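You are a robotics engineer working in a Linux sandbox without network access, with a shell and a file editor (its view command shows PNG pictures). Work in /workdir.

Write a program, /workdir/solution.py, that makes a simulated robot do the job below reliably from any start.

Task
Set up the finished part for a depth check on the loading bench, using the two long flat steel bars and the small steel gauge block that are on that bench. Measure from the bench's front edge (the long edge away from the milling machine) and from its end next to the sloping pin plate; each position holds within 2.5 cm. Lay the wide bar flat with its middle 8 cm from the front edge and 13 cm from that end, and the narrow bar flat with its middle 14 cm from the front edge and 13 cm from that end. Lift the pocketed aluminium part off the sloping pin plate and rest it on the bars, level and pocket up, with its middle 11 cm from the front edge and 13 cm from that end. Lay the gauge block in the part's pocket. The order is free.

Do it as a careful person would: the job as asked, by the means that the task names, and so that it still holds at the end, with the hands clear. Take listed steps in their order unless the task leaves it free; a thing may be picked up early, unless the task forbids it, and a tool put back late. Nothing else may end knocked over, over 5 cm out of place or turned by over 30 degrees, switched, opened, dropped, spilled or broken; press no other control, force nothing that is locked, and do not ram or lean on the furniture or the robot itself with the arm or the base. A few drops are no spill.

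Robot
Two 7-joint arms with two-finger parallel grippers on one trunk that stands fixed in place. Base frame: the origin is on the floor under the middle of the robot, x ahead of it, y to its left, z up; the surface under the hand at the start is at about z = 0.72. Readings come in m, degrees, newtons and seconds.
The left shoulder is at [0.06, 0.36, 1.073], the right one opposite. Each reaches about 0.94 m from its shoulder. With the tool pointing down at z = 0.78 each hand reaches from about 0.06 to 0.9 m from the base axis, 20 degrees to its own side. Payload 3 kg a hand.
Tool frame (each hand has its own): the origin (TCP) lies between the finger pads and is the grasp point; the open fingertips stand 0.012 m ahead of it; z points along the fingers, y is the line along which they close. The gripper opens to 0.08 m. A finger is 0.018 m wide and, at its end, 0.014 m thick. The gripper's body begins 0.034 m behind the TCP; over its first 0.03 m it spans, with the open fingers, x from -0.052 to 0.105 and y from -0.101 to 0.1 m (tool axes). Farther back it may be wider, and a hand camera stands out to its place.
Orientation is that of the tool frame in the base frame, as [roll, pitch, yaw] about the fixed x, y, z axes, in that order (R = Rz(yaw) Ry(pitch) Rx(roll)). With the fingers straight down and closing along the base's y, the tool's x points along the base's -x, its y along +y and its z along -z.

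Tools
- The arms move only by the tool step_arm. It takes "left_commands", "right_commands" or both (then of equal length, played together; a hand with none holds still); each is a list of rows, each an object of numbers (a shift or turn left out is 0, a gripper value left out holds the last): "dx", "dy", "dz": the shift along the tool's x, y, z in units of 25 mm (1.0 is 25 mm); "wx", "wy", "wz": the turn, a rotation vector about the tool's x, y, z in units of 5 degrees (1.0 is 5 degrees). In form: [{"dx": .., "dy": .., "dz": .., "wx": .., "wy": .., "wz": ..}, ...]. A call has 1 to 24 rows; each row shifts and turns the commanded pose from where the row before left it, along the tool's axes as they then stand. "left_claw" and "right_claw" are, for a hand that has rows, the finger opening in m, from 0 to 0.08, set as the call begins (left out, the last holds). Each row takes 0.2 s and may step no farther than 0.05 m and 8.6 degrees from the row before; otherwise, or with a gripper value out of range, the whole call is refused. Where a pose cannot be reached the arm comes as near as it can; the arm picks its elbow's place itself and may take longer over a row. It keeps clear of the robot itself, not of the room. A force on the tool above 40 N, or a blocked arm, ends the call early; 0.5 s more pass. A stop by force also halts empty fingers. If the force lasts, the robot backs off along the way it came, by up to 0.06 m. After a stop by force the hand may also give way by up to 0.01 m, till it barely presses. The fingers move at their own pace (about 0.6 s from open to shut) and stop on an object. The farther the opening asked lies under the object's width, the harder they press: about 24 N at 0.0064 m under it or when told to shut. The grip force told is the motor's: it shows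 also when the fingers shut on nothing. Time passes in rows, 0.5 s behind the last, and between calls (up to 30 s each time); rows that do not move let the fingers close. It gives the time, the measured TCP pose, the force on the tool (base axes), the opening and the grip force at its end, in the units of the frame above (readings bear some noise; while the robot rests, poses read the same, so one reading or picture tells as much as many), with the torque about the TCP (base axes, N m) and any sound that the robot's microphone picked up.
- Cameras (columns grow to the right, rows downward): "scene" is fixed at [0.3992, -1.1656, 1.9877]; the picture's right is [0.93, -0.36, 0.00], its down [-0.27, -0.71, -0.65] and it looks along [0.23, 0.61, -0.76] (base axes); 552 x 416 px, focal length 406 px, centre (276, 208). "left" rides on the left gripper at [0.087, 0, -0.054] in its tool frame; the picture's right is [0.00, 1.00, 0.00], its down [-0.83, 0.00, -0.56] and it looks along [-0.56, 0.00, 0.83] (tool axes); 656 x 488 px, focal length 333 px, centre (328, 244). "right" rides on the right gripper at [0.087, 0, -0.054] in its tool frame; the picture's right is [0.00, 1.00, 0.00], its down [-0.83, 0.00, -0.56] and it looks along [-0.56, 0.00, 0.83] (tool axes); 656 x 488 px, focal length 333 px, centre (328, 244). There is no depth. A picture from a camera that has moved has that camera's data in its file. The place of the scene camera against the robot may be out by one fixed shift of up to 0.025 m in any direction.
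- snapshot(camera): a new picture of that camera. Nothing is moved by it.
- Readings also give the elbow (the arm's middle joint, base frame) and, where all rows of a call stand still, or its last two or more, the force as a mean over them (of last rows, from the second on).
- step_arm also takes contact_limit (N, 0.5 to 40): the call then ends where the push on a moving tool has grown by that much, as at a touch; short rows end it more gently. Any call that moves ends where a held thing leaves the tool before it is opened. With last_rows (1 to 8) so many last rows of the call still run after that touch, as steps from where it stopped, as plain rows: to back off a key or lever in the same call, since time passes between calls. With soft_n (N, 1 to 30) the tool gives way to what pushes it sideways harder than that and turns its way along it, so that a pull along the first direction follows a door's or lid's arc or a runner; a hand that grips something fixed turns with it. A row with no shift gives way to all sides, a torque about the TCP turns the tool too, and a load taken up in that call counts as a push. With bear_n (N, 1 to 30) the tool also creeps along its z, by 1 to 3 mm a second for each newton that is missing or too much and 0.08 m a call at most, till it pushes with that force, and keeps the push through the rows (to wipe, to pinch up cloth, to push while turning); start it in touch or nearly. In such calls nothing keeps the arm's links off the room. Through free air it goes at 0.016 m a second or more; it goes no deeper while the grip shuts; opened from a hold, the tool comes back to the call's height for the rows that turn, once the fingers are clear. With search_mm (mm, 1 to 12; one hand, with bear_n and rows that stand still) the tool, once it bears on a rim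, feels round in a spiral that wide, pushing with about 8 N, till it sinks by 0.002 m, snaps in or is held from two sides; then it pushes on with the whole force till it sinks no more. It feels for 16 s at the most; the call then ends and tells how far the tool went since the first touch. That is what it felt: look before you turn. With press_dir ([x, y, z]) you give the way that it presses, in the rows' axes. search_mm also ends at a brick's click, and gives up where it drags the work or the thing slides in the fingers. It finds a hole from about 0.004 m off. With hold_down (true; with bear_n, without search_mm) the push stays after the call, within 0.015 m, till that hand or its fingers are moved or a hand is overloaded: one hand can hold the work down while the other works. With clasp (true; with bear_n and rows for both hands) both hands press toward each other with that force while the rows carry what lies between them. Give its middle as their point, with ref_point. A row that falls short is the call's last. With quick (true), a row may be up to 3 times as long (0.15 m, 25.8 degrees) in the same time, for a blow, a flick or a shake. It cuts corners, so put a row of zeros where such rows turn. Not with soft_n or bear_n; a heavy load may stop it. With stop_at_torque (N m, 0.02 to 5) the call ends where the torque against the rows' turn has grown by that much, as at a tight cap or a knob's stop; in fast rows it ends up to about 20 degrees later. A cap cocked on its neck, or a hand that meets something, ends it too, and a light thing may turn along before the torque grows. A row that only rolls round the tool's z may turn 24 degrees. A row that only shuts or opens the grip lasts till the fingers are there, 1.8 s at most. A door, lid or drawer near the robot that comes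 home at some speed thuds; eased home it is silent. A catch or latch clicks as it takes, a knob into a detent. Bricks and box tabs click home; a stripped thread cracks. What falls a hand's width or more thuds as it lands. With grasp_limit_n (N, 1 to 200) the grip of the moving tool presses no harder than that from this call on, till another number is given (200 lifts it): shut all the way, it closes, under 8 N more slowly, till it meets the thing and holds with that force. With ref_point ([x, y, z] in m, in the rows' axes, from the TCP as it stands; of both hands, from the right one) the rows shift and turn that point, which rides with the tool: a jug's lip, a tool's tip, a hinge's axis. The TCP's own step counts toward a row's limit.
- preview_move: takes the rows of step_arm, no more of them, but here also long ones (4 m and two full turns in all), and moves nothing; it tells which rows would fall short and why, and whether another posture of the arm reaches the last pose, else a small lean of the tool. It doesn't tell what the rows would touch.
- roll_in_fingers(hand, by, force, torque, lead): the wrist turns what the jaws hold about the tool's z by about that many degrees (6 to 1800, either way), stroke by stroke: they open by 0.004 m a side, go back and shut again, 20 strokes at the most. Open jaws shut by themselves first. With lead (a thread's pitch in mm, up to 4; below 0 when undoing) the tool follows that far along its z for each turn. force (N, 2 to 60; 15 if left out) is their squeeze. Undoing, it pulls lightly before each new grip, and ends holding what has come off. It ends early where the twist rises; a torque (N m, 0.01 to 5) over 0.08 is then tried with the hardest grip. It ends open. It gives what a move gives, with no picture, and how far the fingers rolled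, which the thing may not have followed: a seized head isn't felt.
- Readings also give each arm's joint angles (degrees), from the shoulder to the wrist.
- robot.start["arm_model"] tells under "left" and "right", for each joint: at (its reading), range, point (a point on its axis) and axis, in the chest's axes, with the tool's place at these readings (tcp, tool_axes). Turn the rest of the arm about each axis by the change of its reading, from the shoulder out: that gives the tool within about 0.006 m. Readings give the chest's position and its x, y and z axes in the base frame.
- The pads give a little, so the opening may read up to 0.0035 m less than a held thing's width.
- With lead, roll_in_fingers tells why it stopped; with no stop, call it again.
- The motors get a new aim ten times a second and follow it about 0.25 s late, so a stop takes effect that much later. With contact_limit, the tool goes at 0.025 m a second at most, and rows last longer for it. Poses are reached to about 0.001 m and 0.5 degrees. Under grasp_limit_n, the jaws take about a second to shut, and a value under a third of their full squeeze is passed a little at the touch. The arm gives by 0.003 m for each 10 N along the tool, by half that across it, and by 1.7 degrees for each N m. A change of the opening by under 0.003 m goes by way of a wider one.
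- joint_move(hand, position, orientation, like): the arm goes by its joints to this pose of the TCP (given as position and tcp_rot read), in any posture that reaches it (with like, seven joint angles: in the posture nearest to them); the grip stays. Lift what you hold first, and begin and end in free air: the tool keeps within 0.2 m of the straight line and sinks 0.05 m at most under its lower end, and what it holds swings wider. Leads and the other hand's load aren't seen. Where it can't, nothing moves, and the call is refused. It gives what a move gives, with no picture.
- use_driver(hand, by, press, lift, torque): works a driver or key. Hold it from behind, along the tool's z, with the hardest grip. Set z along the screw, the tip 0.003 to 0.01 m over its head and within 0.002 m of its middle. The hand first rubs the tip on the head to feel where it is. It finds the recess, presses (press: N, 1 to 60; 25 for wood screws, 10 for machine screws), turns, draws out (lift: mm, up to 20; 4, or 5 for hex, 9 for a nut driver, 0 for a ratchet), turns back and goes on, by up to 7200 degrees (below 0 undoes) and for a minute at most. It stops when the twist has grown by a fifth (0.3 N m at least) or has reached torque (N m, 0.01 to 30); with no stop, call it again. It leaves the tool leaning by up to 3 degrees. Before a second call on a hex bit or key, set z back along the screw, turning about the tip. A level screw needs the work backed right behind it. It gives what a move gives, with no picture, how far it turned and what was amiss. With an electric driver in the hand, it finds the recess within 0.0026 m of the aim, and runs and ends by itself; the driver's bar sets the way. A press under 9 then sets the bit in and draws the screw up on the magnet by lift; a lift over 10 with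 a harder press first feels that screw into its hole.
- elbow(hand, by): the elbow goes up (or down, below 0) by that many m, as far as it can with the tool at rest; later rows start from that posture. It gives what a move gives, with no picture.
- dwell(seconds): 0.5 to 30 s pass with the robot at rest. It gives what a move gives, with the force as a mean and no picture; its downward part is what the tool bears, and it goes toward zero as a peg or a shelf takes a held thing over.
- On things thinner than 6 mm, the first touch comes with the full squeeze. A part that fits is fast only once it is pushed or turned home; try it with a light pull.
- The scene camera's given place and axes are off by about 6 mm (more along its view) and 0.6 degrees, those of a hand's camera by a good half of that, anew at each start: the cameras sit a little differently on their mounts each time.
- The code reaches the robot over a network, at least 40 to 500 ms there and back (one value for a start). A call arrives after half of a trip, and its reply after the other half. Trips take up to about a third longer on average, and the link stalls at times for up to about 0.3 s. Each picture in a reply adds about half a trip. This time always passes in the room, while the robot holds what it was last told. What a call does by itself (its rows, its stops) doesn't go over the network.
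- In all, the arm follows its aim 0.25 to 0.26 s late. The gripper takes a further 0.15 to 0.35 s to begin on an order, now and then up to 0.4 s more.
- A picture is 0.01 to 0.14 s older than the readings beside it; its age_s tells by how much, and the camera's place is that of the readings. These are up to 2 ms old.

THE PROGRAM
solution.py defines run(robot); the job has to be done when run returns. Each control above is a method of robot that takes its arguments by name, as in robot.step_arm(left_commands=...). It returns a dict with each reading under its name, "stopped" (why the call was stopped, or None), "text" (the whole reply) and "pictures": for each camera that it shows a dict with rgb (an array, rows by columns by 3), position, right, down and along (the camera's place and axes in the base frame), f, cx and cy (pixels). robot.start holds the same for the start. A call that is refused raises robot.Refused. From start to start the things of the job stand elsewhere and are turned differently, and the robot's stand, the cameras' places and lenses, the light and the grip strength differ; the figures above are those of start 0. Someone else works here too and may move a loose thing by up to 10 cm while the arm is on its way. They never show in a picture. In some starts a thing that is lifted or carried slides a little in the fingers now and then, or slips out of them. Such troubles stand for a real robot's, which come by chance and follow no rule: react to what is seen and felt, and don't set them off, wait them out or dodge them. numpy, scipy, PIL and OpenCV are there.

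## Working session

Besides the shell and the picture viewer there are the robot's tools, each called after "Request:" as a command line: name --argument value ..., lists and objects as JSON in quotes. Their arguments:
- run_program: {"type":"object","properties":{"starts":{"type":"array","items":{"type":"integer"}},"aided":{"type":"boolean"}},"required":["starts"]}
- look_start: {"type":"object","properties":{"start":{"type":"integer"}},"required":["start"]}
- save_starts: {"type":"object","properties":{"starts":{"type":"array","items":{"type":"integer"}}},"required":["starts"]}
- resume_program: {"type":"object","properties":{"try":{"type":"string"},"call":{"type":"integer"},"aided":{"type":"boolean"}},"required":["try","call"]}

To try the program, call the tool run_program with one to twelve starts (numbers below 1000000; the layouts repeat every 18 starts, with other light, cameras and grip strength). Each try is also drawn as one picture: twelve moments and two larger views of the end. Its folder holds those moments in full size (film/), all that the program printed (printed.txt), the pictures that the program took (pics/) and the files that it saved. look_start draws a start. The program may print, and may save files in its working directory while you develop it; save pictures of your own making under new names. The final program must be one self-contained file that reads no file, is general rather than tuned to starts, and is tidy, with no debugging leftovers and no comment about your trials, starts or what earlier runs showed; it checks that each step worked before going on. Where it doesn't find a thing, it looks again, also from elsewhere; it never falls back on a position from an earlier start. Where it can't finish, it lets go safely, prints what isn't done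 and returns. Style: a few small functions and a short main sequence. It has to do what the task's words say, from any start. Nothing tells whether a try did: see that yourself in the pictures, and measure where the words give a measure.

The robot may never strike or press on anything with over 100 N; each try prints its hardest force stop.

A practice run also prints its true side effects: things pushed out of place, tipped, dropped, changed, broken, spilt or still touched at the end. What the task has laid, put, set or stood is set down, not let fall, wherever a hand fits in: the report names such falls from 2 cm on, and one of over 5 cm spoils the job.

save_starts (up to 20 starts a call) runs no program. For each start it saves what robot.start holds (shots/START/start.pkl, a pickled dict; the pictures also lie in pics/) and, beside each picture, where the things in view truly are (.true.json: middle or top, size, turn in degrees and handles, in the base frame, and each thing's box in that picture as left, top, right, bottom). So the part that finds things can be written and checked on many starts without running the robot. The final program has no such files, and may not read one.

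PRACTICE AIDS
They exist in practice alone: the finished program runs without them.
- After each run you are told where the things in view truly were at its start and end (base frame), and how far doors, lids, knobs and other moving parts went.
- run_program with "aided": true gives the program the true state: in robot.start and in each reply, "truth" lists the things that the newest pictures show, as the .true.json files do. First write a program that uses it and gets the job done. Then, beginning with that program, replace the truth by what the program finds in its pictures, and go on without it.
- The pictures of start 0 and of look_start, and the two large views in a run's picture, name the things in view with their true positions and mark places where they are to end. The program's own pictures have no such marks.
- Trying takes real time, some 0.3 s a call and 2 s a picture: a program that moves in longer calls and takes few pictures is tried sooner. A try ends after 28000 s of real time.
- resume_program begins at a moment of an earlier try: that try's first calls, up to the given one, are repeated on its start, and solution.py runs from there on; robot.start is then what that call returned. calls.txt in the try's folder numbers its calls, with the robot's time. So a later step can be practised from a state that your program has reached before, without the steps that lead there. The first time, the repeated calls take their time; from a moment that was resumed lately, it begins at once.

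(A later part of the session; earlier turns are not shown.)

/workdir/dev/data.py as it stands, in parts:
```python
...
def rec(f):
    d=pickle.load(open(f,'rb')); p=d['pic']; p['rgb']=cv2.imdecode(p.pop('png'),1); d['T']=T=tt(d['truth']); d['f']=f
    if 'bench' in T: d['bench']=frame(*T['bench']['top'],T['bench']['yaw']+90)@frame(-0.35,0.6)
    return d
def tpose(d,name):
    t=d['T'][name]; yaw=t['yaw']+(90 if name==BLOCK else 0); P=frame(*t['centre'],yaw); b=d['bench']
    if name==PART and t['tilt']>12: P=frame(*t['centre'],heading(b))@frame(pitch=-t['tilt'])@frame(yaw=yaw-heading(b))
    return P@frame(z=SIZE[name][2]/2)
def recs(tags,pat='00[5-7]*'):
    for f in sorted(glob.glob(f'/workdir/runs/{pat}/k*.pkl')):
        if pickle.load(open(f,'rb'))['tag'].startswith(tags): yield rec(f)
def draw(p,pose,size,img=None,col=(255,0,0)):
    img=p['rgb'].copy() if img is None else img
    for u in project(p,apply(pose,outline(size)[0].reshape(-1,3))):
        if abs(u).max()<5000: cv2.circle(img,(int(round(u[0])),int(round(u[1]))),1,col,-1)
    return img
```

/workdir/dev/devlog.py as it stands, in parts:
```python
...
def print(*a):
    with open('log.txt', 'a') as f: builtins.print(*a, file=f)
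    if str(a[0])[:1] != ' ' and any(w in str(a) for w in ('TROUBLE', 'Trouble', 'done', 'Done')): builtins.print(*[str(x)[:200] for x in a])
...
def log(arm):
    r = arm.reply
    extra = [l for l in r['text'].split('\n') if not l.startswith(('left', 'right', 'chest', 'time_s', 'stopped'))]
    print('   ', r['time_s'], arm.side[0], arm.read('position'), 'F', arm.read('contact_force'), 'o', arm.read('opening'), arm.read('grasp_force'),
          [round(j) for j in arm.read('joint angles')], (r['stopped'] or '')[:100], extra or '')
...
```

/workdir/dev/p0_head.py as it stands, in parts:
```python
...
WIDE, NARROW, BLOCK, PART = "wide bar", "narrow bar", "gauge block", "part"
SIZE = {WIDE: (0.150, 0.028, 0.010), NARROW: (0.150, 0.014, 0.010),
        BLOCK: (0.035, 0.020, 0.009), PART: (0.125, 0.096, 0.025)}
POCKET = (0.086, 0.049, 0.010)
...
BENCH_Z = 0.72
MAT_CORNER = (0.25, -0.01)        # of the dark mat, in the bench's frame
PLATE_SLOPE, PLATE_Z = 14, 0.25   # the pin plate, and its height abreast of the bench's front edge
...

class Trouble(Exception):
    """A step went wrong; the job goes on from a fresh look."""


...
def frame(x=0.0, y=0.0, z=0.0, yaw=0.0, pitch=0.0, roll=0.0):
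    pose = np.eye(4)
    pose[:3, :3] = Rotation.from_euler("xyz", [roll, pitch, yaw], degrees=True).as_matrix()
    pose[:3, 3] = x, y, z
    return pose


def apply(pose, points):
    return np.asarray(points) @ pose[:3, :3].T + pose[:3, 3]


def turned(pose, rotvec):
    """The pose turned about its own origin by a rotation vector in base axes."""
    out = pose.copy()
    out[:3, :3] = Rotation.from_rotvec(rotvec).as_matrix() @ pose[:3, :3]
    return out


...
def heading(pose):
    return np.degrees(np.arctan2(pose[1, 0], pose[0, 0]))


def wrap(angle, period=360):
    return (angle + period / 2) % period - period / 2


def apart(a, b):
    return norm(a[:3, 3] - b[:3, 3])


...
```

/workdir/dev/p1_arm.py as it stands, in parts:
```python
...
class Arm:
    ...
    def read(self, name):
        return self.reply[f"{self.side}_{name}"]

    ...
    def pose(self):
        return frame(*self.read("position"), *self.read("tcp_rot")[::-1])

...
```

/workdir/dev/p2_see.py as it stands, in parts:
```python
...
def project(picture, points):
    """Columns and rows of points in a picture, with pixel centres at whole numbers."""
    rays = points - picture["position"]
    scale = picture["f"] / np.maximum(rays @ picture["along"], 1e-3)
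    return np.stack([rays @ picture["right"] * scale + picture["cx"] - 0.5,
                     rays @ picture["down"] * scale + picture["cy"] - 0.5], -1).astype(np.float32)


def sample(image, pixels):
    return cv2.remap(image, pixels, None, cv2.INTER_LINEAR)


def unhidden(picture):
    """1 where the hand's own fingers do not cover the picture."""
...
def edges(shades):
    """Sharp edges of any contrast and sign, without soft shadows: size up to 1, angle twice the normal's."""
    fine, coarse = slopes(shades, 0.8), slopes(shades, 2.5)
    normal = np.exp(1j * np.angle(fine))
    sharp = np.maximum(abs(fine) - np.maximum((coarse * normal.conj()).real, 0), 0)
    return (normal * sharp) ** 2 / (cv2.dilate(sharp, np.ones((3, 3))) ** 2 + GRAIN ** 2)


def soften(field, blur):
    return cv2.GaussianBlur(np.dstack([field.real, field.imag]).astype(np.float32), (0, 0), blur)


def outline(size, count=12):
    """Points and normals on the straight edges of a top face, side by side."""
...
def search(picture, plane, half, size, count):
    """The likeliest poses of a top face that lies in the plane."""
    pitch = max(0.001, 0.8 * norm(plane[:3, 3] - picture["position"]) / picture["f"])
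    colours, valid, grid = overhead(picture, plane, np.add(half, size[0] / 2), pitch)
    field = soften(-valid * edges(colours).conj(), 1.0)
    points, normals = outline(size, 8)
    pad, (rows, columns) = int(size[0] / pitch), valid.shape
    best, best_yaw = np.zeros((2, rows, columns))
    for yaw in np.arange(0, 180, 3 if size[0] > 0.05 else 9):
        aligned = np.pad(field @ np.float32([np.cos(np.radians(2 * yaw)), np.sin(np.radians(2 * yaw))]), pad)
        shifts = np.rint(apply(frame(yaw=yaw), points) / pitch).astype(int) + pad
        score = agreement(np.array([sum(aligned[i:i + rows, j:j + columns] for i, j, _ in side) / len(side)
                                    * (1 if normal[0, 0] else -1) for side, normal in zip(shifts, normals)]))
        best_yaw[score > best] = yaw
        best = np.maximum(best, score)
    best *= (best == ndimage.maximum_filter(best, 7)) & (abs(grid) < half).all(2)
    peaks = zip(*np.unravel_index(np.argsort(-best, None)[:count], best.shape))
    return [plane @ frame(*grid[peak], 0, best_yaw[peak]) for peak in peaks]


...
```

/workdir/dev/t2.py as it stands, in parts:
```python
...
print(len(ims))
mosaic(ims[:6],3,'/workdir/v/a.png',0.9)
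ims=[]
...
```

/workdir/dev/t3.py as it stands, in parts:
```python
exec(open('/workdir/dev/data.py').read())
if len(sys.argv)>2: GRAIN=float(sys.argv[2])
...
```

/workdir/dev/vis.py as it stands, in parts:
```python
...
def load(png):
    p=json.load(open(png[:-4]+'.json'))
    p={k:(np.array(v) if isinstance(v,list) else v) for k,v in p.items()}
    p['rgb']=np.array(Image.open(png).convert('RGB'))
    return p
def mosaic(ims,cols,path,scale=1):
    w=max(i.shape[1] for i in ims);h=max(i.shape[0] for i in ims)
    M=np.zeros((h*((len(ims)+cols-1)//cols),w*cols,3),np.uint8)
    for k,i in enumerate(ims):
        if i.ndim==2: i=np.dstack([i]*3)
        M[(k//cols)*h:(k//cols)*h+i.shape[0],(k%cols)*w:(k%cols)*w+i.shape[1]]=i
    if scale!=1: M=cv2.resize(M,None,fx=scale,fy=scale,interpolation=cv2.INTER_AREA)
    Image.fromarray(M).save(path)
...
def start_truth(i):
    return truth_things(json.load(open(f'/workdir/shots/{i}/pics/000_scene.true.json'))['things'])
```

```bash
cd /workdir && sed -i 's/soften(-valid \* edges(colours).conj(), 1.0)/soften(valid * -edges(colours).conj(), 1.0)/' dev/p2_see.py; export OMP_NUM_THREADS=1 OPENBLAS_NUM_THREADS=1; python3 dev/t3.py survey & python3 dev/t3.py hover; wait
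```

```text
('hover', 'wide bar') 51/21 31/18 33/19 37/19 43/19 49/20 49/32 54/32 39/17 42/32 60/31 36/19 38/18 29/17 47/22 45/19 33/17 33/19 40/16 39/16 44/18 39/13 30/18 33/21
('hover', 'narrow bar') 45/17 55/16 46/31 47/17 46/28 49/16 37/17 45/24 43/16 48/17 47/19 27/20 34/18 31/19 32/21 33/15 30/35@27[ 0.3  -0.33] 31/34@28[ 0.3  -0.12] 30/17 42/33 38/35 43/18 37/18 36/17
('hover', 'gauge block') 62/18 58/25 60/19 45/33 61/29 58/16 59/21 33/10 53/12 52/0 43/13 44/21 43/26 60/25 57/19 59/17 49/20 45/16 49/18 44/15 58/27 59/15 36/23
('surve', 'wide bar') 49/34 0/33@1/[ 0.41 -0.79] 0/33@11[ 0.49 -0.26] 44/29 43/33 49/32 39/31 48/32 48/33 40/34 42/32 33/32 46/33 57/33 46/34 0/32@30[ 0.32 -0.52] 35/33 48/33 28/32@34[ 0.32 -0.69]
('surve', 'narrow bar') 35/34 52/31 0/30@11[ 0.32 -0.74] 0/34@14[ 0.26 -0.47] 36/33 33/33 50/30 40/35 46/32 0/35@22[ 0.45 -0.71] 35/32 46/34 39/31 39/37 40/33 46/32 38/34 46/32 0/36@34[ 0.46 -0.71]
('surve', 'gauge block') 45/32 53/30 42/32 33/32 45/33 47/31 48/32 0/32@20[ 0.51 -0.29] 49/31 26/32@22[ 0.48 -0.49] 0/33@24[ 0.47 -0.4 ] 51/32 41/31 26/29@27[ 0.49 -0.51] 49/28 25/32@30[ 0.47 -0.38] 47/31 46/31 51/33
```

```bash
cd /workdir && cat > dev/t4.py <<'E'
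exec(open('/workdir/dev/data.py').read())
ims=[]
for d in recs(('hover',),'007_start2[0247]'):
    name=d['tag'][6:]
    if name==PART: continue
    p=d['pic']; tp=tpose(d,name)
    P=tp@frame(yaw=90)
    g=np.mgrid[-0.028:0.028:0.0004,-0.095:0.095:0.0004].transpose(1,2,0)
    u=project(p,apply(P,np.dstack([g,0*g[...,0]])))
    e=abs(edges(np.log(p['rgb'].mean(2,np.float32)+50)))
    ims.append(np.vstack([sample(p['rgb'],u),np.dstack([(sample(e,u)*255).astype(np.uint8)]*3)]))
mosaic(ims[:12],3,'/workdir/v/a.png')
E
python3 dev/t4.py
```

```text
(no output)
```

View /workdir/v/a.png

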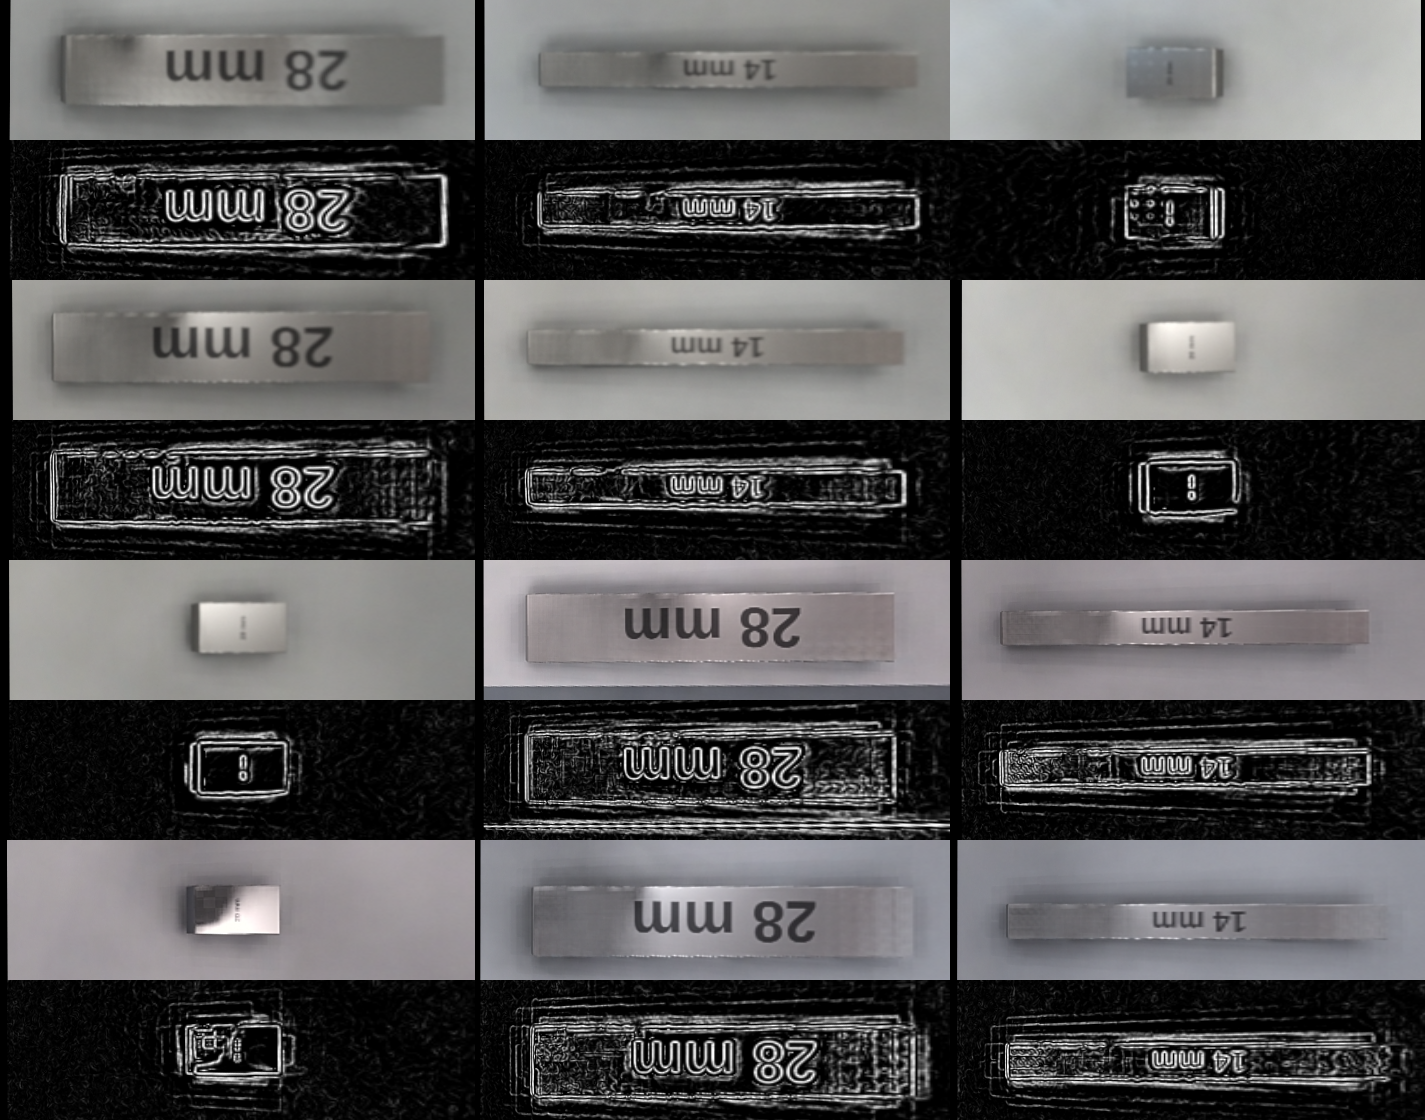

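```bash
cd /workdir && cat > dev/t5.py <<'E'
exec(open('/workdir/dev/data.py').read())
import itertools
def shades(p,gain):
    c=np.log(p['rgb']+np.float32(50))
    return np.dstack([c.mean(2),gain*(c[...,0]-c[...,2])])
def slopes(image, blur):
    down, across = np.gradient(cv2.GaussianBlur(image, (0, 0), blur),axis=(0,1))
    return across + 1j * down
def edges(sh,GRAIN,k=1):
    fine, coarse = slopes(sh, 0.8), slopes(sh, 2.5)
    normal = np.exp(1j * np.angle(fine))
    sharp = np.maximum(abs(fine) - k*np.maximum((coarse * normal.conj()).real, 0), 0)
    field=((normal*sharp)**2).sum(2)
    return field / (cv2.dilate(abs(field), np.ones((3, 3))) + GRAIN ** 2)
def search(p,plane,half,size,G,gain,ring,k,wend):
    pitch = max(0.001, 0.8 * norm(plane[:3, 3] - p["position"]) / p["f"])
    h=np.add(half,size[0]/2)
    grid = np.mgrid[-h[0]:h[0]:pitch, -h[1]:h[1]:pitch].transpose(1, 2, 0)
    pixels = project(p, apply(plane, np.dstack([grid, np.zeros(grid.shape[:2])])))
    valid = cv2.erode(sample(unhidden(p), pixels), np.ones((7, 7))) > 0.99
    e=valid*-edges(sample(shades(p,gain),pixels),G,k).conj()
    field=soften(e,1.0); busy=cv2.GaussianBlur(abs(e).astype(np.float32),(0,0),2.0)
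    points, normals = outline(size, 8)
    rp=(outline(np.add(size,0.028).tolist(),8)[0]).reshape(-1,3)
    pad, (rows, columns) = int(size[0] / pitch)+20, valid.shape
    busy=np.pad(busy,pad)
    best, best_yaw = np.zeros((2, rows, columns),np.float32)
    w=np.array([wend,wend,1,1] if size[0]>0.1 else [1,1,1,1],np.float32); w/=w.sum()
    for yaw in np.arange(0, 180, 3 if size[0] > 0.05 else 9):
        aligned = np.pad(field @ np.float32([np.cos(np.radians(2 * yaw)), np.sin(np.radians(2 * yaw))]), pad)
        shifts = np.rint(apply(frame(yaw=yaw), points) / pitch).astype(int) + pad
        sides=np.array([sum(aligned[i:i + rows, j:j + columns] for i, j, _ in side) / len(side)* (1 if normal[0, 0] else -1) for side, normal in zip(shifts, normals)])
        score = np.tensordot(w,np.sqrt(np.maximum(sides,0)+0.005),1)**2
        rs=np.rint(apply(frame(yaw=yaw), rp) / pitch).astype(int) + pad
        score=score*np.exp(-ring*sum(busy[i:i + rows, j:j + columns] for i, j, _ in rs)/len(rs))
        best_yaw[score > best] = yaw
        best = np.maximum(best, score)
    best *= (best == ndimage.maximum_filter(best, 7)) & (abs(grid) < half).all(2)
    peaks = zip(*np.unravel_index(np.argsort(-best, None)[:12], best.shape))
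    return [(best[peak],plane @ frame(*grid[peak], 0, best_yaw[peak])) for peak in peaks]
D=[d for d in recs(('survey',)) if d['tag']=='survey']
for par in eval(sys.argv[1]):
    out=[]
    for name in (WIDE,NARROW,BLOCK):
        r=[];G=[]
        for d in D:
            p=d['pic']; b=d['bench']; tp=tpose(d,name)
            c=search(p,b@frame(0.28,-0.42,0.01),(0.28,0.42),SIZE[name],*par)
            g=max([s for s,x in c if apart(x,tp)<0.015]+[0.001]); bad=[(s,x) for s,x in c if apart(x,tp)>=0.03 and all(apart(x,tpose(d,o))>0.09 for o in (WIDE,NARROW) if name==BLOCK)]
            r.append(g/max([s for s,x in bad]+[0.01])); G.append(g)
        out.append(f"{name[:4]} {np.round(np.sort(r)[:4],1)} med {np.median(r):.1f} g {min(G):.2f}")
    print(par,*out,flush=True)
E
export OMP_NUM_THREADS=1 OPENBLAS_NUM_THREADS=1
python3 dev/t5.py "[(0.006,1,0,1,1),(0.006,1,5,1,1),(0.012,1,5,1,1),(0.012,1,10,1,1),(0.02,1,10,1,1)]" & python3 dev/t5.py "[(0.012,0,10,1,1),(0.012,2,10,1,1),(0.012,1,10,0.5,1),(0.012,1,10,1,0.5),(0.02,1,10,0,1)]"; wait
```

```text
(0.012, 0, 10, 1, 1) wide [0.  0.5 0.7 1. ] med 1.3 g 0.00 narr [0.6 0.6 0.8 0.8] med 1.6 g 0.12 gaug [0.9 1.  1.1 1.4] med 2.0 g 0.11
(0.006, 1, 0, 1, 1) wide [0.  0.8 0.9 1. ] med 1.4 g 0.00 narr [0.  0.8 0.9 0.9] med 1.3 g 0.00 gaug [0.  0.8 0.9 0.9] med 1.4 g 0.00
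(0.012, 2, 10, 1, 1) wide [0.9 0.9 1.  1.1] med 1.3 g 0.12 narr [0.9 0.9 1.1 1.1] med 1.6 g 0.13 gaug [1.  1.  1.1 1.4] med 2.0 g 0.09
(0.006, 1, 5, 1, 1) wide [0.9 1.  1.  1.1] med 1.4 g 0.15 narr [0.9 1.  1.  1.2] med 1.5 g 0.14 gaug [1.  1.3 1.5 1.5] med 1.9 g 0.15
(0.012, 1, 10, 0.5, 1) wide [0.  0.5 0.6 0.7] med 0.7 g 0.00 narr [0.  0.6 0.7 0.7] med 1.0 g 0.00 gaug [0.  0.  0.6 1. ] med 1.8 g 0.00
(0.012, 1, 5, 1, 1) wide [0.  0.  0.7 1. ] med 1.4 g 0.00 narr [0.7 0.7 0.8 0.9] med 1.4 g 0.14 gaug [0.8 1.1 1.2 1.5] med 2.2 g 0.13
(0.012, 1, 10, 1, 0.5) wide [0.7 0.8 0.9 1.3] med 1.6 g 0.10 narr [0.9 1.  1.1 1.1] med 1.9 g 0.13 gaug [1.  1.  1.1 1.4] med 2.1 g 0.11
(0.012, 1, 10, 1, 1) wide [0.  0.6 0.8 1. ] med 1.3 g 0.00 narr [0.7 0.7 0.8 0.9] med 1.5 g 0.12 gaug [1.  1.  1.1 1.4] med 2.1 g 0.11
(0.02, 1, 10, 0, 1) wide [0. 0. 0. 0.] med 0.6 g 0.00 narr [0.  0.5 0.6 0.6] med 0.7 g 0.00 gaug [0.  0.  0.6 0.9] med 1.5 g 0.00
(0.02, 1, 10, 1, 1) wide [0.  0.  0.  0.8] med 1.3 g 0.00 narr [0.  0.  0.6 0.7] med 1.4 g 0.00 gaug [0.9 1.  1.2 1.2] med 2.1 g 0.10
```

```bash
cd /workdir && python3 - <<'E'
s=open('dev/t5.py').read()
a=s.index('for par in eval')
open('dev/t6.py','w').write(s[:a]+'''
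ims=[]
for d in D:
    p=d['pic']; b=d['bench']; img=p['rgb'].copy(); worst=9
    for name,col in ((WIDE,(255,0,0)),(NARROW,(0,255,0)),(BLOCK,(255,255,0))):
        tp=tpose(d,name)
        c=search(p,b@frame(0.28,-0.42,0.01),(0.28,0.42),SIZE[name],0.009,2,7,1,0.5)
        g=max([s for s,x in c if apart(x,tp)<0.015]+[0.001]); bad=[(s,x) for s,x in c if apart(x,tp)>=0.03]
        if bad and bad[0][0]>0.7*g:
            s,x=bad[0]; draw(p,x,SIZE[name],img,col); u=project(p,x[:3,3]); cv2.putText(img,'%.0f/%.0f'%(s*100,g*100),(int(u[0]),int(u[1])+25),0,0.5,col,1); worst=min(worst,g/s)
    ims.append((worst,img[:380]))
ims.sort(key=lambda v:v[0])
mosaic([i for _,i in ims[:9]],3,'/workdir/v/a.png',0.9)
''')
E
python3 dev/t6.py
```

```text
(no output)
```

View /workdir/v/a.png

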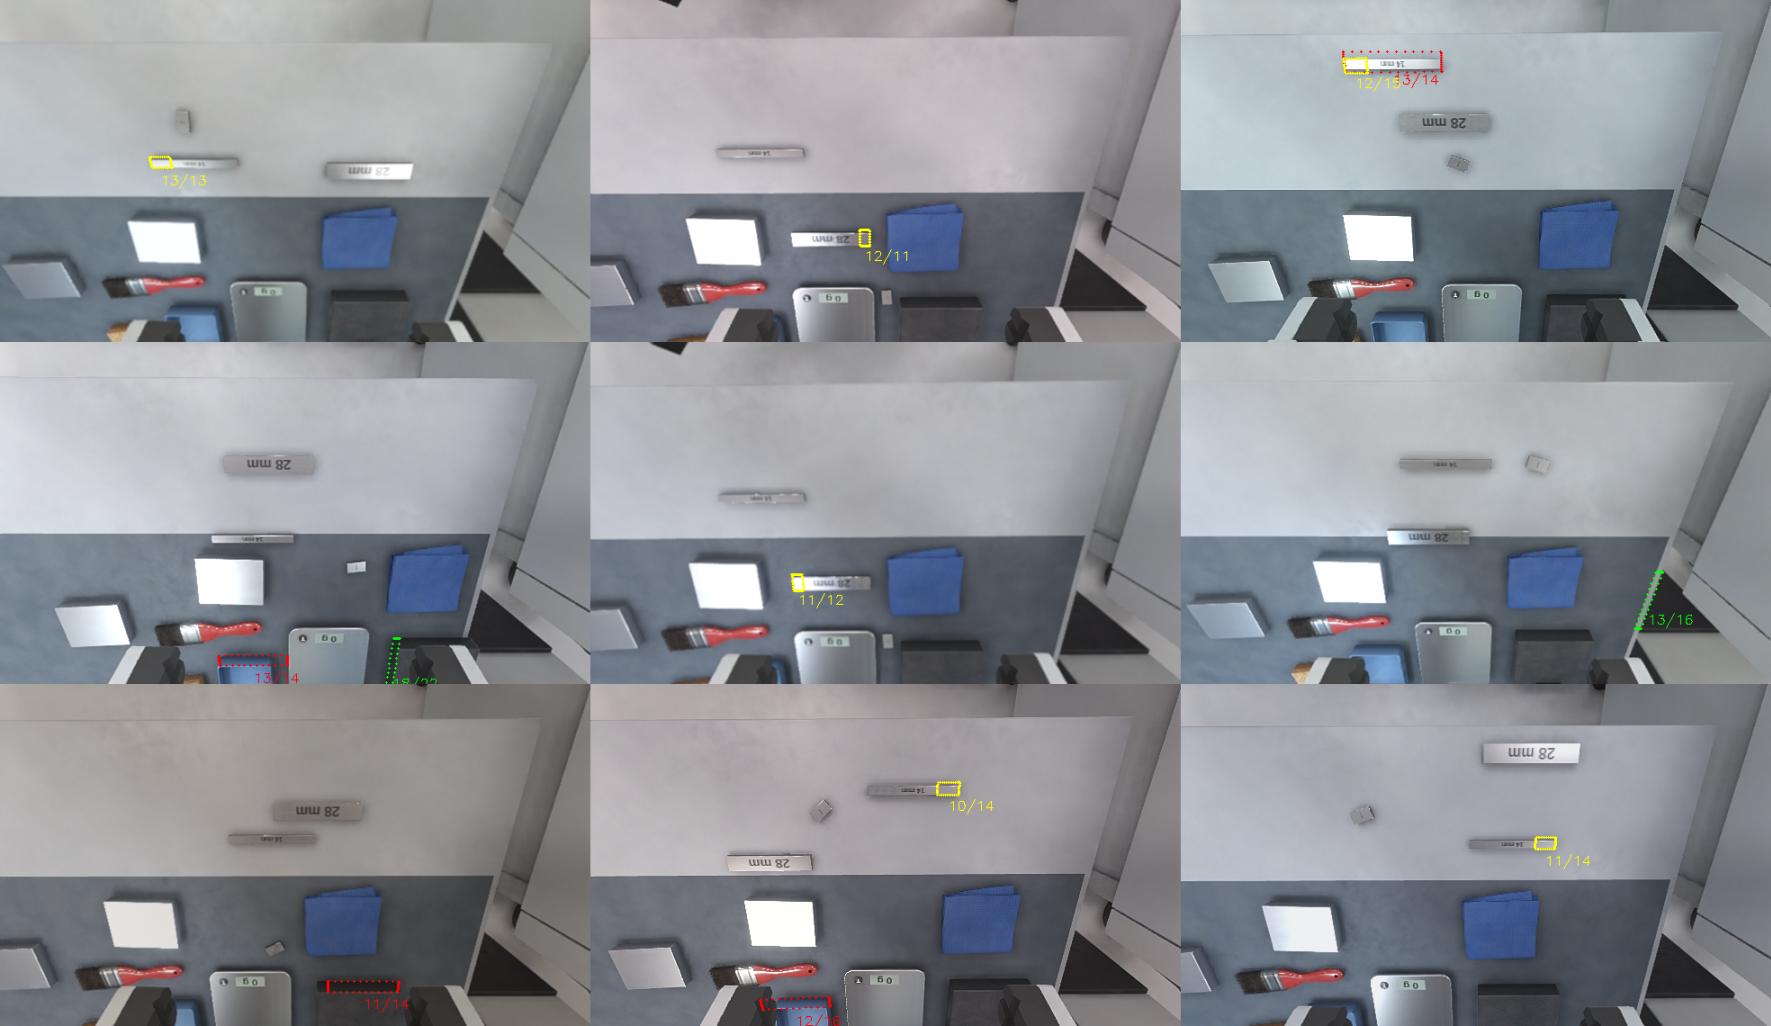

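```bash
cd /workdir && python3 - <<'E'
s=open('dev/t5.py').read()
a=s.index('D=[d for')
open('dev/t6.py','w').write(s[:a].replace('[:12]','[:25]')+'''
def island(p,pose,size,b,tol):
    if 'sh' not in p: p['sh']=cv2.GaussianBlur(shades(p,2),(0,0),1)
    inner=np.concatenate([outline(np.multiply(size,k).tolist(),12)[0].reshape(-1,3) for k in (0.3,0.6,0.85)])
    ring=outline(np.add(size,0.034).tolist(),12)[0]
    w=np.repeat([size[1]+.034,size[0]+.034],24); ring=ring.reshape(-1,3)
    pi,pr=apply(pose,inner),apply(pose@frame(z=-0.01),ring)
    ci,cr=[sample(p['sh'],project(p,x)[None])[0] for x in (pi,pr)]
    ai,ar=[apply(inv(b),x)[:,0] for x in (pi,pr)]
    zi,zr=[np.digitize(a,(0,0.25)) for a in (ai,ar)]
    med={z:np.median(cr[zr==z],0) if (zr==z).any() else np.median(cr,0) for z in range(3)}
    di=norm(ci-np.array([med[z] for z in zi]),axis=1); dr=norm(cr-np.array([med[z] for z in zr]),axis=1)
    f=lambda d:d**2/(d**2+tol**2)
    return f(di).mean(), np.average(f(dr),weights=w)
import os
D=[d for d in recs(('survey','close')) if d['tag']!='survey end']
R=[]
for d in D[int(sys.argv[1])::2]:
    p=d['pic']; b=d['bench']
    for name in (WIDE,NARROW,BLOCK):
        if name not in d['T']: continue
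        tp=tpose(d,name); u=project(p,apply(tp,outline(SIZE[name])[0].reshape(-1,3)))
        if u.min()<5 or u[:,0].max()>650 or u[:,1].max()>487: continue
        c=search(p,b@frame(0.28,-0.42,0.01),(0.28,0.42),SIZE[name],0.007,2,3,1,0.5)
        rows=[]
        for s,x in c:
            on=[o for o in (WIDE,NARROW,BLOCK) if o in d['T'] and (abs((inv(tpose(d,o))@x)[:2,3])<np.array(SIZE[o][:2])/2+0.012).all()]
            lab='true' if apart(x,tp)<0.02 else 'self' if name in on else 'other' if on else 'false'
            rows.append((lab,s,*island(p,x,SIZE[name],b,0.06),*(inv(b)@x)[:2,3]))
        R.append((d['f'][18:26],d['tag'],name,rows))
pickle.dump(R,open(f'/tmp/R{sys.argv[1]}.pkl','wb'))
''')
E
export OMP_NUM_THREADS=1 OPENBLAS_NUM_THREADS=1
python3 dev/t6.py 0 & python3 dev/t6.py 1; wait
cat > dev/t7.py <<'E'
import pickle,numpy as np
R=pickle.load(open('/tmp/R0.pkl','rb'))+pickle.load(open('/tmp/R1.pkl','rb'))
for nm,F in (('edge',lambda s,i,r:s),('isl',lambda s,i,r:max(i-r,0.01)),('prod',lambda s,i,r:s*max(i-r,0.01)),('sum',lambda s,i,r:s+0.3*(i-r)),('p2',lambda s,i,r:s*i*(1-r)**2),('p3',lambda s,i,r:s*i*(1-r))):
  for name in ('wide bar','narrow bar','gauge block'):
    o=[];oo=[];G=[];B=[]
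    for f,tag,n,rows in R:
        if n!=name: continue
        g=max([F(*r[1:4]) for r in rows if r[0]=='true']+[0]); b=max([(F(*r[1:4]),np.round(r[4:],2)) for r in rows if r[0]=='false']+[(0.001,0)],key=lambda v:v[0])
        o.append((g/b[0],f[5:],b[1])); oo.append(g/max([F(*r[1:4]) for r in rows if r[0]=='other']+[0.001])); G.append(g);B.append(b[0])
    o.sort(key=lambda v:v[0])
    print(nm,name[:4],'g',np.round(np.percentile(G,[0,5,50]),2),'b',np.round(np.percentile(B,[50,95,100]),2),' '.join(f'{r:.1f}@{f}{x}' for r,f,x in o[:3]),'other',np.round(sorted(oo)[:4],1))
E
python3 dev/t7.py
```

```text
edge wide g [0.19 0.19 0.29] b [0.16 0.2  0.22] 1.0@1/k[ 0.54 -0.47] 1.2@11/[ 0.49 -0.26] 1.2@30/[ 0.53 -0.57] other [1.1 1.2 1.2 1.3]
edge narr g [0.2  0.21 0.28] b [0.17 0.21 0.22] 1.0@3/k[ 0.45 -0.49] 1.2@21/[ 0.45 -0.49] 1.2@14/[ 0.46 -0.44] other [1.5 1.5 1.6 1.6]
edge gaug g [0.   0.15 0.24] b [0.14 0.18 0.19] 0.0@3/k[ 0.47 -0.75] 0.0@21/[ 0.47 -0.75] 0.7@31/[ 0.5  -0.34] other [0.  0.  0.6 0.8]
isl wide g [0.36 0.44 0.61] b [0.55 0.63 0.67] 0.5@27/[ 0.47 -0.72] 0.8@20/[ 0.47 -0.65] 0.8@24/[ 0.45 -0.59] other [0.4 0.6 0.6 0.7]
isl narr g [0.32 0.38 0.64] b [0.5  0.56 0.57] 0.6@11/[ 0.46 -0.68] 0.7@17/[ 0.28 -0.27] 0.8@20/[ 0.46 -0.65] other [0.5 0.8 0.9 0.9]
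isl gaug g [0.   0.24 0.72] b [0.6  0.71 0.74] 0.0@3/k[ 0.45 -0.64] 0.0@21/[ 0.45 -0.64] 0.2@26/[ 0.45 -0.52] other [0.  0.  0.2 0.4]
prod wide g [0.1  0.12 0.17] b [0.08 0.1  0.11] 1.1@3/k[ 0.49 -0.25] 1.3@27/[ 0.47 -0.72] 1.3@14/[ 0.46 -0.63] other [1.  1.  1.2 1.2]
prod narr g [0.09 0.1  0.17] b [0.07 0.08 0.1 ] 1.2@20/[ 0.46 -0.65] 1.3@17/[ 0.45 -0.66] 1.4@11/[ 0.46 -0.68] other [1.1 1.5 1.5 1.6]
prod gaug g [0.   0.05 0.17] b [0.07 0.09 0.1 ] 0.0@3/k[ 0.45 -0.64] 0.0@21/[ 0.45 -0.64] 0.4@26/[ 0.45 -0.52] other [0.  0.  0.2 0.5]
sum wide g [0.37 0.39 0.47] b [0.31 0.35 0.36] 1.1@3/k[ 0.49 -0.25] 1.2@14/[ 0.46 -0.63] 1.2@21/[ 0.46 -0.7 ] other [1.  1.  1.1 1.2]
sum narr g [0.37 0.39 0.47] b [0.29 0.32 0.35] 1.2@20/[ 0.46 -0.65] 1.3@31/[ 0.45 -0.69] 1.3@17/[ 0.45 -0.66] other [1.3 1.3 1.3 1.4]
sum gaug g [0.   0.28 0.46] b [0.3  0.34 0.35] 0.0@3/k[ 0.45 -0.64] 0.0@21/[ 0.45 -0.64] 0.8@26/[ 0.45 -0.52] other [0.  0.  0.6 0.8]
p2 wide g [0.05 0.07 0.14] b [0.05 0.06 0.07] 1.0@3/k[ 0.32 -0.74] 1.2@27/[ 0.47 -0.72] 1.2@21/[ 0.32 -0.74] other [0.7 0.7 0.9 0.9]
p2 narr g [0.08 0.09 0.15] b [0.04 0.05 0.06] 1.9@20/[ 0.37 -0.32] 2.1@28/[ 0.39 -0.8 ] 2.1@11/[ 0.32 -0.73] other [1.5 1.6 1.7 1.7]
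p2 gaug g [0.   0.02 0.14] b [0.04 0.06 0.07] 0.0@3/k[ 0.45 -0.64] 0.0@21/[ 0.45 -0.64] 0.6@3/k[ 0.5  -0.19] other [0.  0.  0.2 0.2]
p3 wide g [0.11 0.13 0.18] b [0.08 0.1  0.11] 1.2@3/k[ 0.49 -0.25] 1.4@14/[ 0.46 -0.63] 1.4@21/[ 0.46 -0.7 ] other [1.1 1.2 1.2 1.3]
p3 narr g [0.12 0.13 0.18] b [0.07 0.09 0.1 ] 1.6@20/[ 0.46 -0.65] 1.6@31/[ 0.45 -0.69] 1.6@17/[ 0.45 -0.66] other [1.6 1.6 1.7 1.7]
p3 gaug g [0.   0.06 0.18] b [0.07 0.09 0.1 ] 0.0@3/k[ 0.45 -0.64] 0.0@21/[ 0.45 -0.64] 0.9@3/k[ 0.5  -0.19] other [0.  0.  0.5 0.5]
```

```bash
cd /workdir && cat > dev/p2_see.py <<'E'
# ---------------------------------------------------------------- seeing

def rectangle(length, width, corner=0.0):
    """The straight sides of a rectangle, each as its two ends."""
    x, y = length / 2, width / 2
    return ([((corner - x, side, 0), (x - corner, side, 0)) for side in (-y, y)]
            + [((side, corner - y, 0), (side, y - corner, 0)) for side in (-x, x)])


def dotted(sides, count):
    return np.linspace(*np.transpose(sides, (1, 0, 2)), count, axis=1)


OUTLINE = {name: rectangle(*size[:2], 0.001) for name, size in SIZE.items()}
OUTLINE[PART] = rectangle(*SIZE[PART][:2], 0.012) + rectangle(*POCKET[:2], 0.008)
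BENCH_OUTLINE = [((0, 0, 0), (0, -0.5, 0)), ((0, 0, 0), (MAT_X, 0, 0)),
                 ((MAT_X, MAT_Y, 0), (MAT_X, -0.6, 0)), ((MAT_X, MAT_Y, 0), (0.6, MAT_Y, 0))]


def edges(shades):
    """Sharp edges without the soft shadows, as complex numbers: size up to 1, angle twice the edge's."""
    fine, coarse = (np.tensordot((-1, 1j), np.gradient(cv2.GaussianBlur(shades, (0, 0), blur), axis=(0, 1)), 1)
                    for blur in (0.8, 2.5))
    direction = np.exp(1j * np.angle(fine))
    sharp = np.maximum(abs(fine) - np.maximum((coarse / direction).real, 0), 0)
    field = ((direction * sharp) ** 2).sum(2)
    return field / (cv2.dilate(abs(field), np.ones((3, 3))) + GRAIN ** 2)


def soften(field, blur):
    return cv2.GaussianBlur(np.dstack([field.real, field.imag]).astype(np.float32), (0, 0), blur)


def agreement(scores, weights):
    """One score from those of an outline's sides (first axis), led by the weaker ones."""
    return np.average(np.sqrt(np.maximum(scores, 0) + 0.005), 0, weights + 1e-9) ** 2


class Picture:
    """A picture from a hand's camera, and what can be measured in it."""

    def __init__(self, shot, tool, opening):
        self.shot, colours = shot, np.log(shot["rgb"] + np.float32(50))
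        self.shades = np.dstack([colours.mean(2), 2 * (colours[..., 0] - colours[..., 2])])
        self.unhidden = np.ones(colours.shape[:2], np.float32)
        for side in (-1, 1):
            finger = [(x, side * (opening / 2 + y), z) for x in (-0.013, 0.013) for y, z in FINGER_PROFILE]
            cv2.fillConvexPoly(self.unhidden, cv2.convexHull(self.pixels(apply(tool, finger)).astype(np.int32)), 0)
        field = self.unhidden * edges(self.shades)
        self.edges = {blur: soften(field, blur) for blur in (6, 3, 1.5, 0.7)}

    def pixels(self, points):
        rays = points - self.shot["position"]
        scale = self.shot["f"] / np.maximum(rays @ self.shot["along"], 1e-3)
        return np.stack([rays @ self.shot["right"] * scale + self.shot["cx"] - 0.5,
                         rays @ self.shot["down"] * scale + self.shot["cy"] - 0.5], -1).astype(np.float32)

    def sample(self, image, points):
        return cv2.remap(image, self.pixels(points), None, cv2.INTER_LINEAR)

    def pixel_size(self, pose):
        return norm(pose[:3, 3] - self.shot["position"]) / self.shot["f"]

    def search(self, outline, plane, half, count, pitch=0.001):
        """The likeliest poses of an outline that lies in a plane, within half = (x, y) of its origin."""
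        pitch, reach = max(pitch, 0.8 * self.pixel_size(plane)), norm(outline, axis=2).max()
        x, y = np.add(half, reach)
        grid = np.mgrid[-x:x:pitch, -y:y:pitch, 0:1].transpose(1, 2, 3, 0)[:, :, 0]
        valid = cv2.erode(self.sample(self.unhidden, apply(plane, grid)), np.ones((7, 7))) > 0.99
        shades = cv2.GaussianBlur(self.shades, (0, 0), 0.4 * pitch / self.pixel_size(plane))
        field = soften(valid * -edges(self.sample(shades, apply(plane, grid))).conj(), 1)
        rim = int(reach / pitch) + 1
        grid = grid[rim:-rim, rim:-rim]
        rows, columns = grid.shape[:2]
        best, best_yaw = np.zeros((2, rows, columns))
        for yaw in np.arange(-90, 90, np.degrees(2.5 * pitch / reach)):
            sides = apply(frame(yaw=yaw), dotted(outline, 8))
            spans = (sides[:, -1] - sides[:, 0]) @ (1, 1j, 0)
            scores = []
            for side, turn in zip(np.rint(sides / pitch).astype(int) + rim, (spans / abs(spans)) ** 2):
                aligned = field @ np.float32([turn.real, turn.imag])
                scores.append(sum(aligned[i:i + rows, j:j + columns] for i, j, _ in side) / len(side))
            score = agreement(scores, np.sqrt(abs(spans)))
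            best_yaw[score > best] = yaw
            best = np.maximum(best, score)
        best *= best == ndimage.maximum_filter(best, 7)
        peaks = zip(*np.unravel_index(np.argsort(-best, None)[:count], best.shape))
        return [plane @ frame(*grid[peak], best_yaw[peak]) for peak in peaks]

    def fit(self, outline, pose, spread):
        """Lays an outline on the edges. spread: how far off x, y, z (m) and the turns (degrees) may be."""
        points = dotted(outline, 12)
        spans = points[:, -1:] - points[:, :1]
        pairs = np.stack([points, points + 0.01 * spans]).reshape(-1, 3)
        seen = self.sample(self.unhidden, apply(pose, points)) > 0.99
        weights = np.sqrt(norm(spans[:, 0], axis=1)) * seen.mean(1)

        def scores(tries, blur):
            turns = Rotation.from_rotvec(tries[:, 3:], degrees=True).as_matrix()
            here, ahead = np.split(apply(pose, pairs @ turns.transpose(0, 2, 1) + tries[:, None, :3]), 2, axis=1)
            direction = np.exp(2j * np.angle((self.pixels(ahead) - self.pixels(here)) @ (1, 1j)))
            match = (self.sample(self.edges[blur], here) @ (1, 1j) / direction).real.reshape(-1, *seen.shape)
            return agreement(((match * seen).sum(2) / np.maximum(seen.sum(1), 1)).T, weights)

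        random, mean, scatter = np.random.default_rng(0), np.zeros(6), np.diag(spread)
        coarsest = max(1.5, spread[0] / self.pixel_size(pose) / 2)
        for blur in np.repeat([blur for blur in self.edges if blur <= coarsest], 5):
            tries = mean + random.normal(size=(250, len(scatter))) @ scatter
            elite = tries[np.argsort(-scores(tries, blur))[:30]]
            scatter, mean = (elite - mean) / np.sqrt(len(elite)), elite.mean(0)
        score = scores(mean[None], 0.7)[0] * min(1, seen.mean() / 0.4)
        return score, pose @ turned(frame(*mean[:3]), np.radians(mean[3:]))

    def stands_out(self, size, pose, bench):
        """Near 1 where the inside of a top face differs from an even ground around it."""
        length, width, height = size
        inside = np.vstack([dotted(rectangle(k * length, k * width), 12) for k in (0.3, 0.6, 0.85)])
        around = dotted(rectangle(length + 0.034, width + 0.034), 12)[[0, 1, 2, 3]] - (0, 0, height)
        points = apply(pose, np.vstack([inside, around]))
        shades = self.sample(cv2.GaussianBlur(self.shades, (0, 0), 1), points)
        zones = np.digitize(apply(inv(bench), points)[..., 0], (0, MAT_X))
        for zone in np.unique(zones[-4:]):
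            shades[zones == zone] -= np.median(shades[-4:][zones[-4:] == zone], 0)
        even = 1 / (1 + (shades ** 2).sum(2) / 0.06 ** 2)
        return (1 - even[:-4].mean()) * np.average(even[-4:].mean(1), weights=np.repeat((length, width), 2) + 0.034)


E
python3 - <<'E'
s=open('/workdir/dev/p0_head.py').read()
s=s.replace("MAT_CORNER = (0.25, -0.01)        # of the dark mat, in the bench's frame","MAT_X, MAT_Y = 0.25, -0.01        # the corner of the dark mat, in the bench's frame")
s=s.replace("\n\nclass Trouble","""GRAIN = 0.007                     # edges fainter than this count little
FINGER_PROFILE = ((-0.003, 0.014), (0.017, 0.014), (-0.003, -0.014), (0.005, -0.06), (0.05, -0.06))


class Trouble""")
open('/workdir/dev/p0_head.py','w').write(s)
s=open('/workdir/dev/data.py').read()
s=s.replace("    if 'bench' in T: d['bench']","    d['P']=Picture(p,p['tool'],p['opening'])\n    if 'bench' in T: d['bench']")
a=s.index('def draw')
s=s[:a]+'''def draw(P,pose,outline,img=None,col=(255,0,0)):
    img=P.shot['rgb'].copy() if img is None else img
    for u in P.pixels(apply(pose,dotted(outline,12).reshape(-1,3))):
        if abs(u).max()<5000: cv2.circle(img,(int(round(u[0])),int(round(u[1]))),1,col,-1)
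    return img
def err(tp,x):
    e=inv(tp)@x
    return np.array([*e[:3,3]*1000,wrap(heading(e),180),np.degrees(np.arccos(min(1,e[2,2])))])
'''
open('/workdir/dev/data.py','w').write(s)
E
cat > dev/t3.py <<'E'
exec(open('/workdir/dev/data.py').read())
from vis import start_truth
for i in range(18):
    s=pickle.load(open(f'/workdir/shots/{i}/start.pkl','rb')); t=start_truth(i)['bench']
    b=frame(*t['top'],t['yaw']+90)@frame(-0.35,0.6)
    tool=frame(*s['right_position'],*s['right_tcp_rot'][::-1])
    t0=time.time();P=Picture(s['pictures']['right'],tool,0.08)
    c=P.search(BENCH_OUTLINE,frame(0.6,0.1,BENCH_Z),(0.4,0.5),4,0.004)
    f=sorted([P.fit(BENCH_OUTLINE,x,(0.006,0.006,0,0,0,1)) for x in c],key=lambda v:-v[0])
    print(i,[(round(float(s),2),np.round(err(b,x)[[0,1,3]]).astype(int).tolist()) for s,x in f[:3]],round(time.time()-t0,1))
o=[]
for d in recs(('survey',)):
    s,x=d['P'].fit(BENCH_OUTLINE,d['bench']@frame(0.006,-0.005,0,0.7),(0.008,0.008,0,0,0,1))
    o.append((round(float(s),2),*np.round(err(d['bench']@frame(0.11,-0.13),x@frame(0.11,-0.13))[[0,1,3]],1).tolist()))
print(o)
E
python3 dev/t3.py
```

```text
0 [(0.46, [2, 2, 0]), (0.34, [3, 62, 0]), (0.3, [0, -275, 0])] 0.5
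1 [(0.42, [-1, -6, 0]), (0.3, [-2, 50, 0]), (0.26, [-2, -209, 0])] 0.4
2 [(0.49, [-2, 1, 0]), (0.38, [0, 68, -1]), (0.3, [-3, -164, 0])] 0.5
3 [(0.5, [-1, -1, 0]), (0.35, [-2, 69, 0]), (0.34, [-2, 69, 0])] 0.4
4 [(0.46, [-2, 3, 0]), (0.35, [-3, 60, 0]), (0.32, [0, -397, 0])] 0.5
5 [(0.54, [-5, -1, 0]), (0.3, [244, -13, 0]), (0.21, [444, -310, 0])] 0.4
6 [(0.38, [7, 2, 0]), (0.26, [6, -286, 0]), (0.25, [467, -227, 0])] 0.4
7 [(0.4, [4, 6, 0]), (0.28, [2, 70, 0]), (0.26, [1, -312, 0])] 0.4
8 [(0.57, [4, -8, 0]), (0.3, [253, -18, 0]), (0.21, [490, -8, 90])] 0.4
9 [(0.54, [8, -8, 0]), (0.24, [467, -416, -6]), (0.2, [173, -23, 2])] 0.4
10 [(0.3, [449, -143, 0]), (0.25, [452, -429, -2]), (0.21, [450, -213, -1])] 0.4
11 [(0.48, [-4, -5, 0]), (0.34, [-5, 54, 0]), (0.3, [-4, -353, 0])] 0.4
12 [(0.44, [1, 0, 0]), (0.3, [1, 48, 0]), (0.29, [1, -238, 0])] 0.4
13 [(0.48, [3, -2, 0]), (0.35, [0, 60, 0]), (0.3, [2, -382, 0])] 0.4
14 [(0.43, [3, -4, 0]), (0.39, [3, 53, 0]), (0.23, [-10, -314, 1])] 0.4
15 [(0.56, [1, -4, 0]), (0.34, [451, -434, -1]), (0.31, [248, -5, 0])] 0.4
16 [(0.48, [1, 0, 0]), (0.31, [3, -389, 0]), (0.27, [0, -228, 0])] 0.4
17 [(0.43, [1, -4, 0]), (0.34, [-3, 54, 0]), (0.28, [1, -335, 0])] 0.4
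[(0.48, 1.1, -5.4, 0.0), (0.46, -1.5, -6.6, -0.4), (0.44, -1.5, -7.0, -0.3), (0.52, -3.6, -3.8, -0.0), (0.52, -3.8, -4.2, 0.1), (0.41, 4.1, -2.8, -0.1), (0.48, 4.6, -2.9, -0.1), (0.51, 1.2, -5.0, -0.1), (0.48, 1.0, -5.2, -0.0), (0.46, 1.1, -0.3, 0.4), (0.47, 1.2, 0.3, 0.4), (0.47, -4.5, -0.7, -0.1), (0.47, -4.8, -0.7, -0.1), (0.49, 8.8, 0.1, -0.1), (0.48, 9.4, 0.3, -0.0), (0.47, -3.2, -2.0, 0.2), (0.48, -3.2, -1.3, 0.2), (0.49, 0.9, 0.9, -0.0), (0.49, 0.1, 1.0, 0.1), (0.48, -3.3, -2.3, 0.1), (0.47, -3.5, -2.7, 0.1), (0.37, 1.9, 3.1, 0.3), (0.44, 2.2, 2.9, 0.2), (0.46, -1.4, 4.0, -0.2), (0.47, -1.5, 3.8, 0.0), (0.51, 7.4, -4.6, -0.1), (0.52, 7.3, -5.3, -0.0), (0.38, -1.8, 3.1, -0.0), (0.4, -2.2, 2.8, -0.1), (0.47, -4.2, -3.2, -0.1), (0.46, -4.1, -3.2, -0.2), (0.46, 2.7, 3.7, -0.4), (0.49, 2.3, 3.1, -0.4), (0.47, -0.4, -0.7, -0.1), (0.41, -0.4, -0.9, -0.1), (0.49, 4.7, 5.1, 0.4), (0.48, 4.6, 5.8, 0.5)]
```

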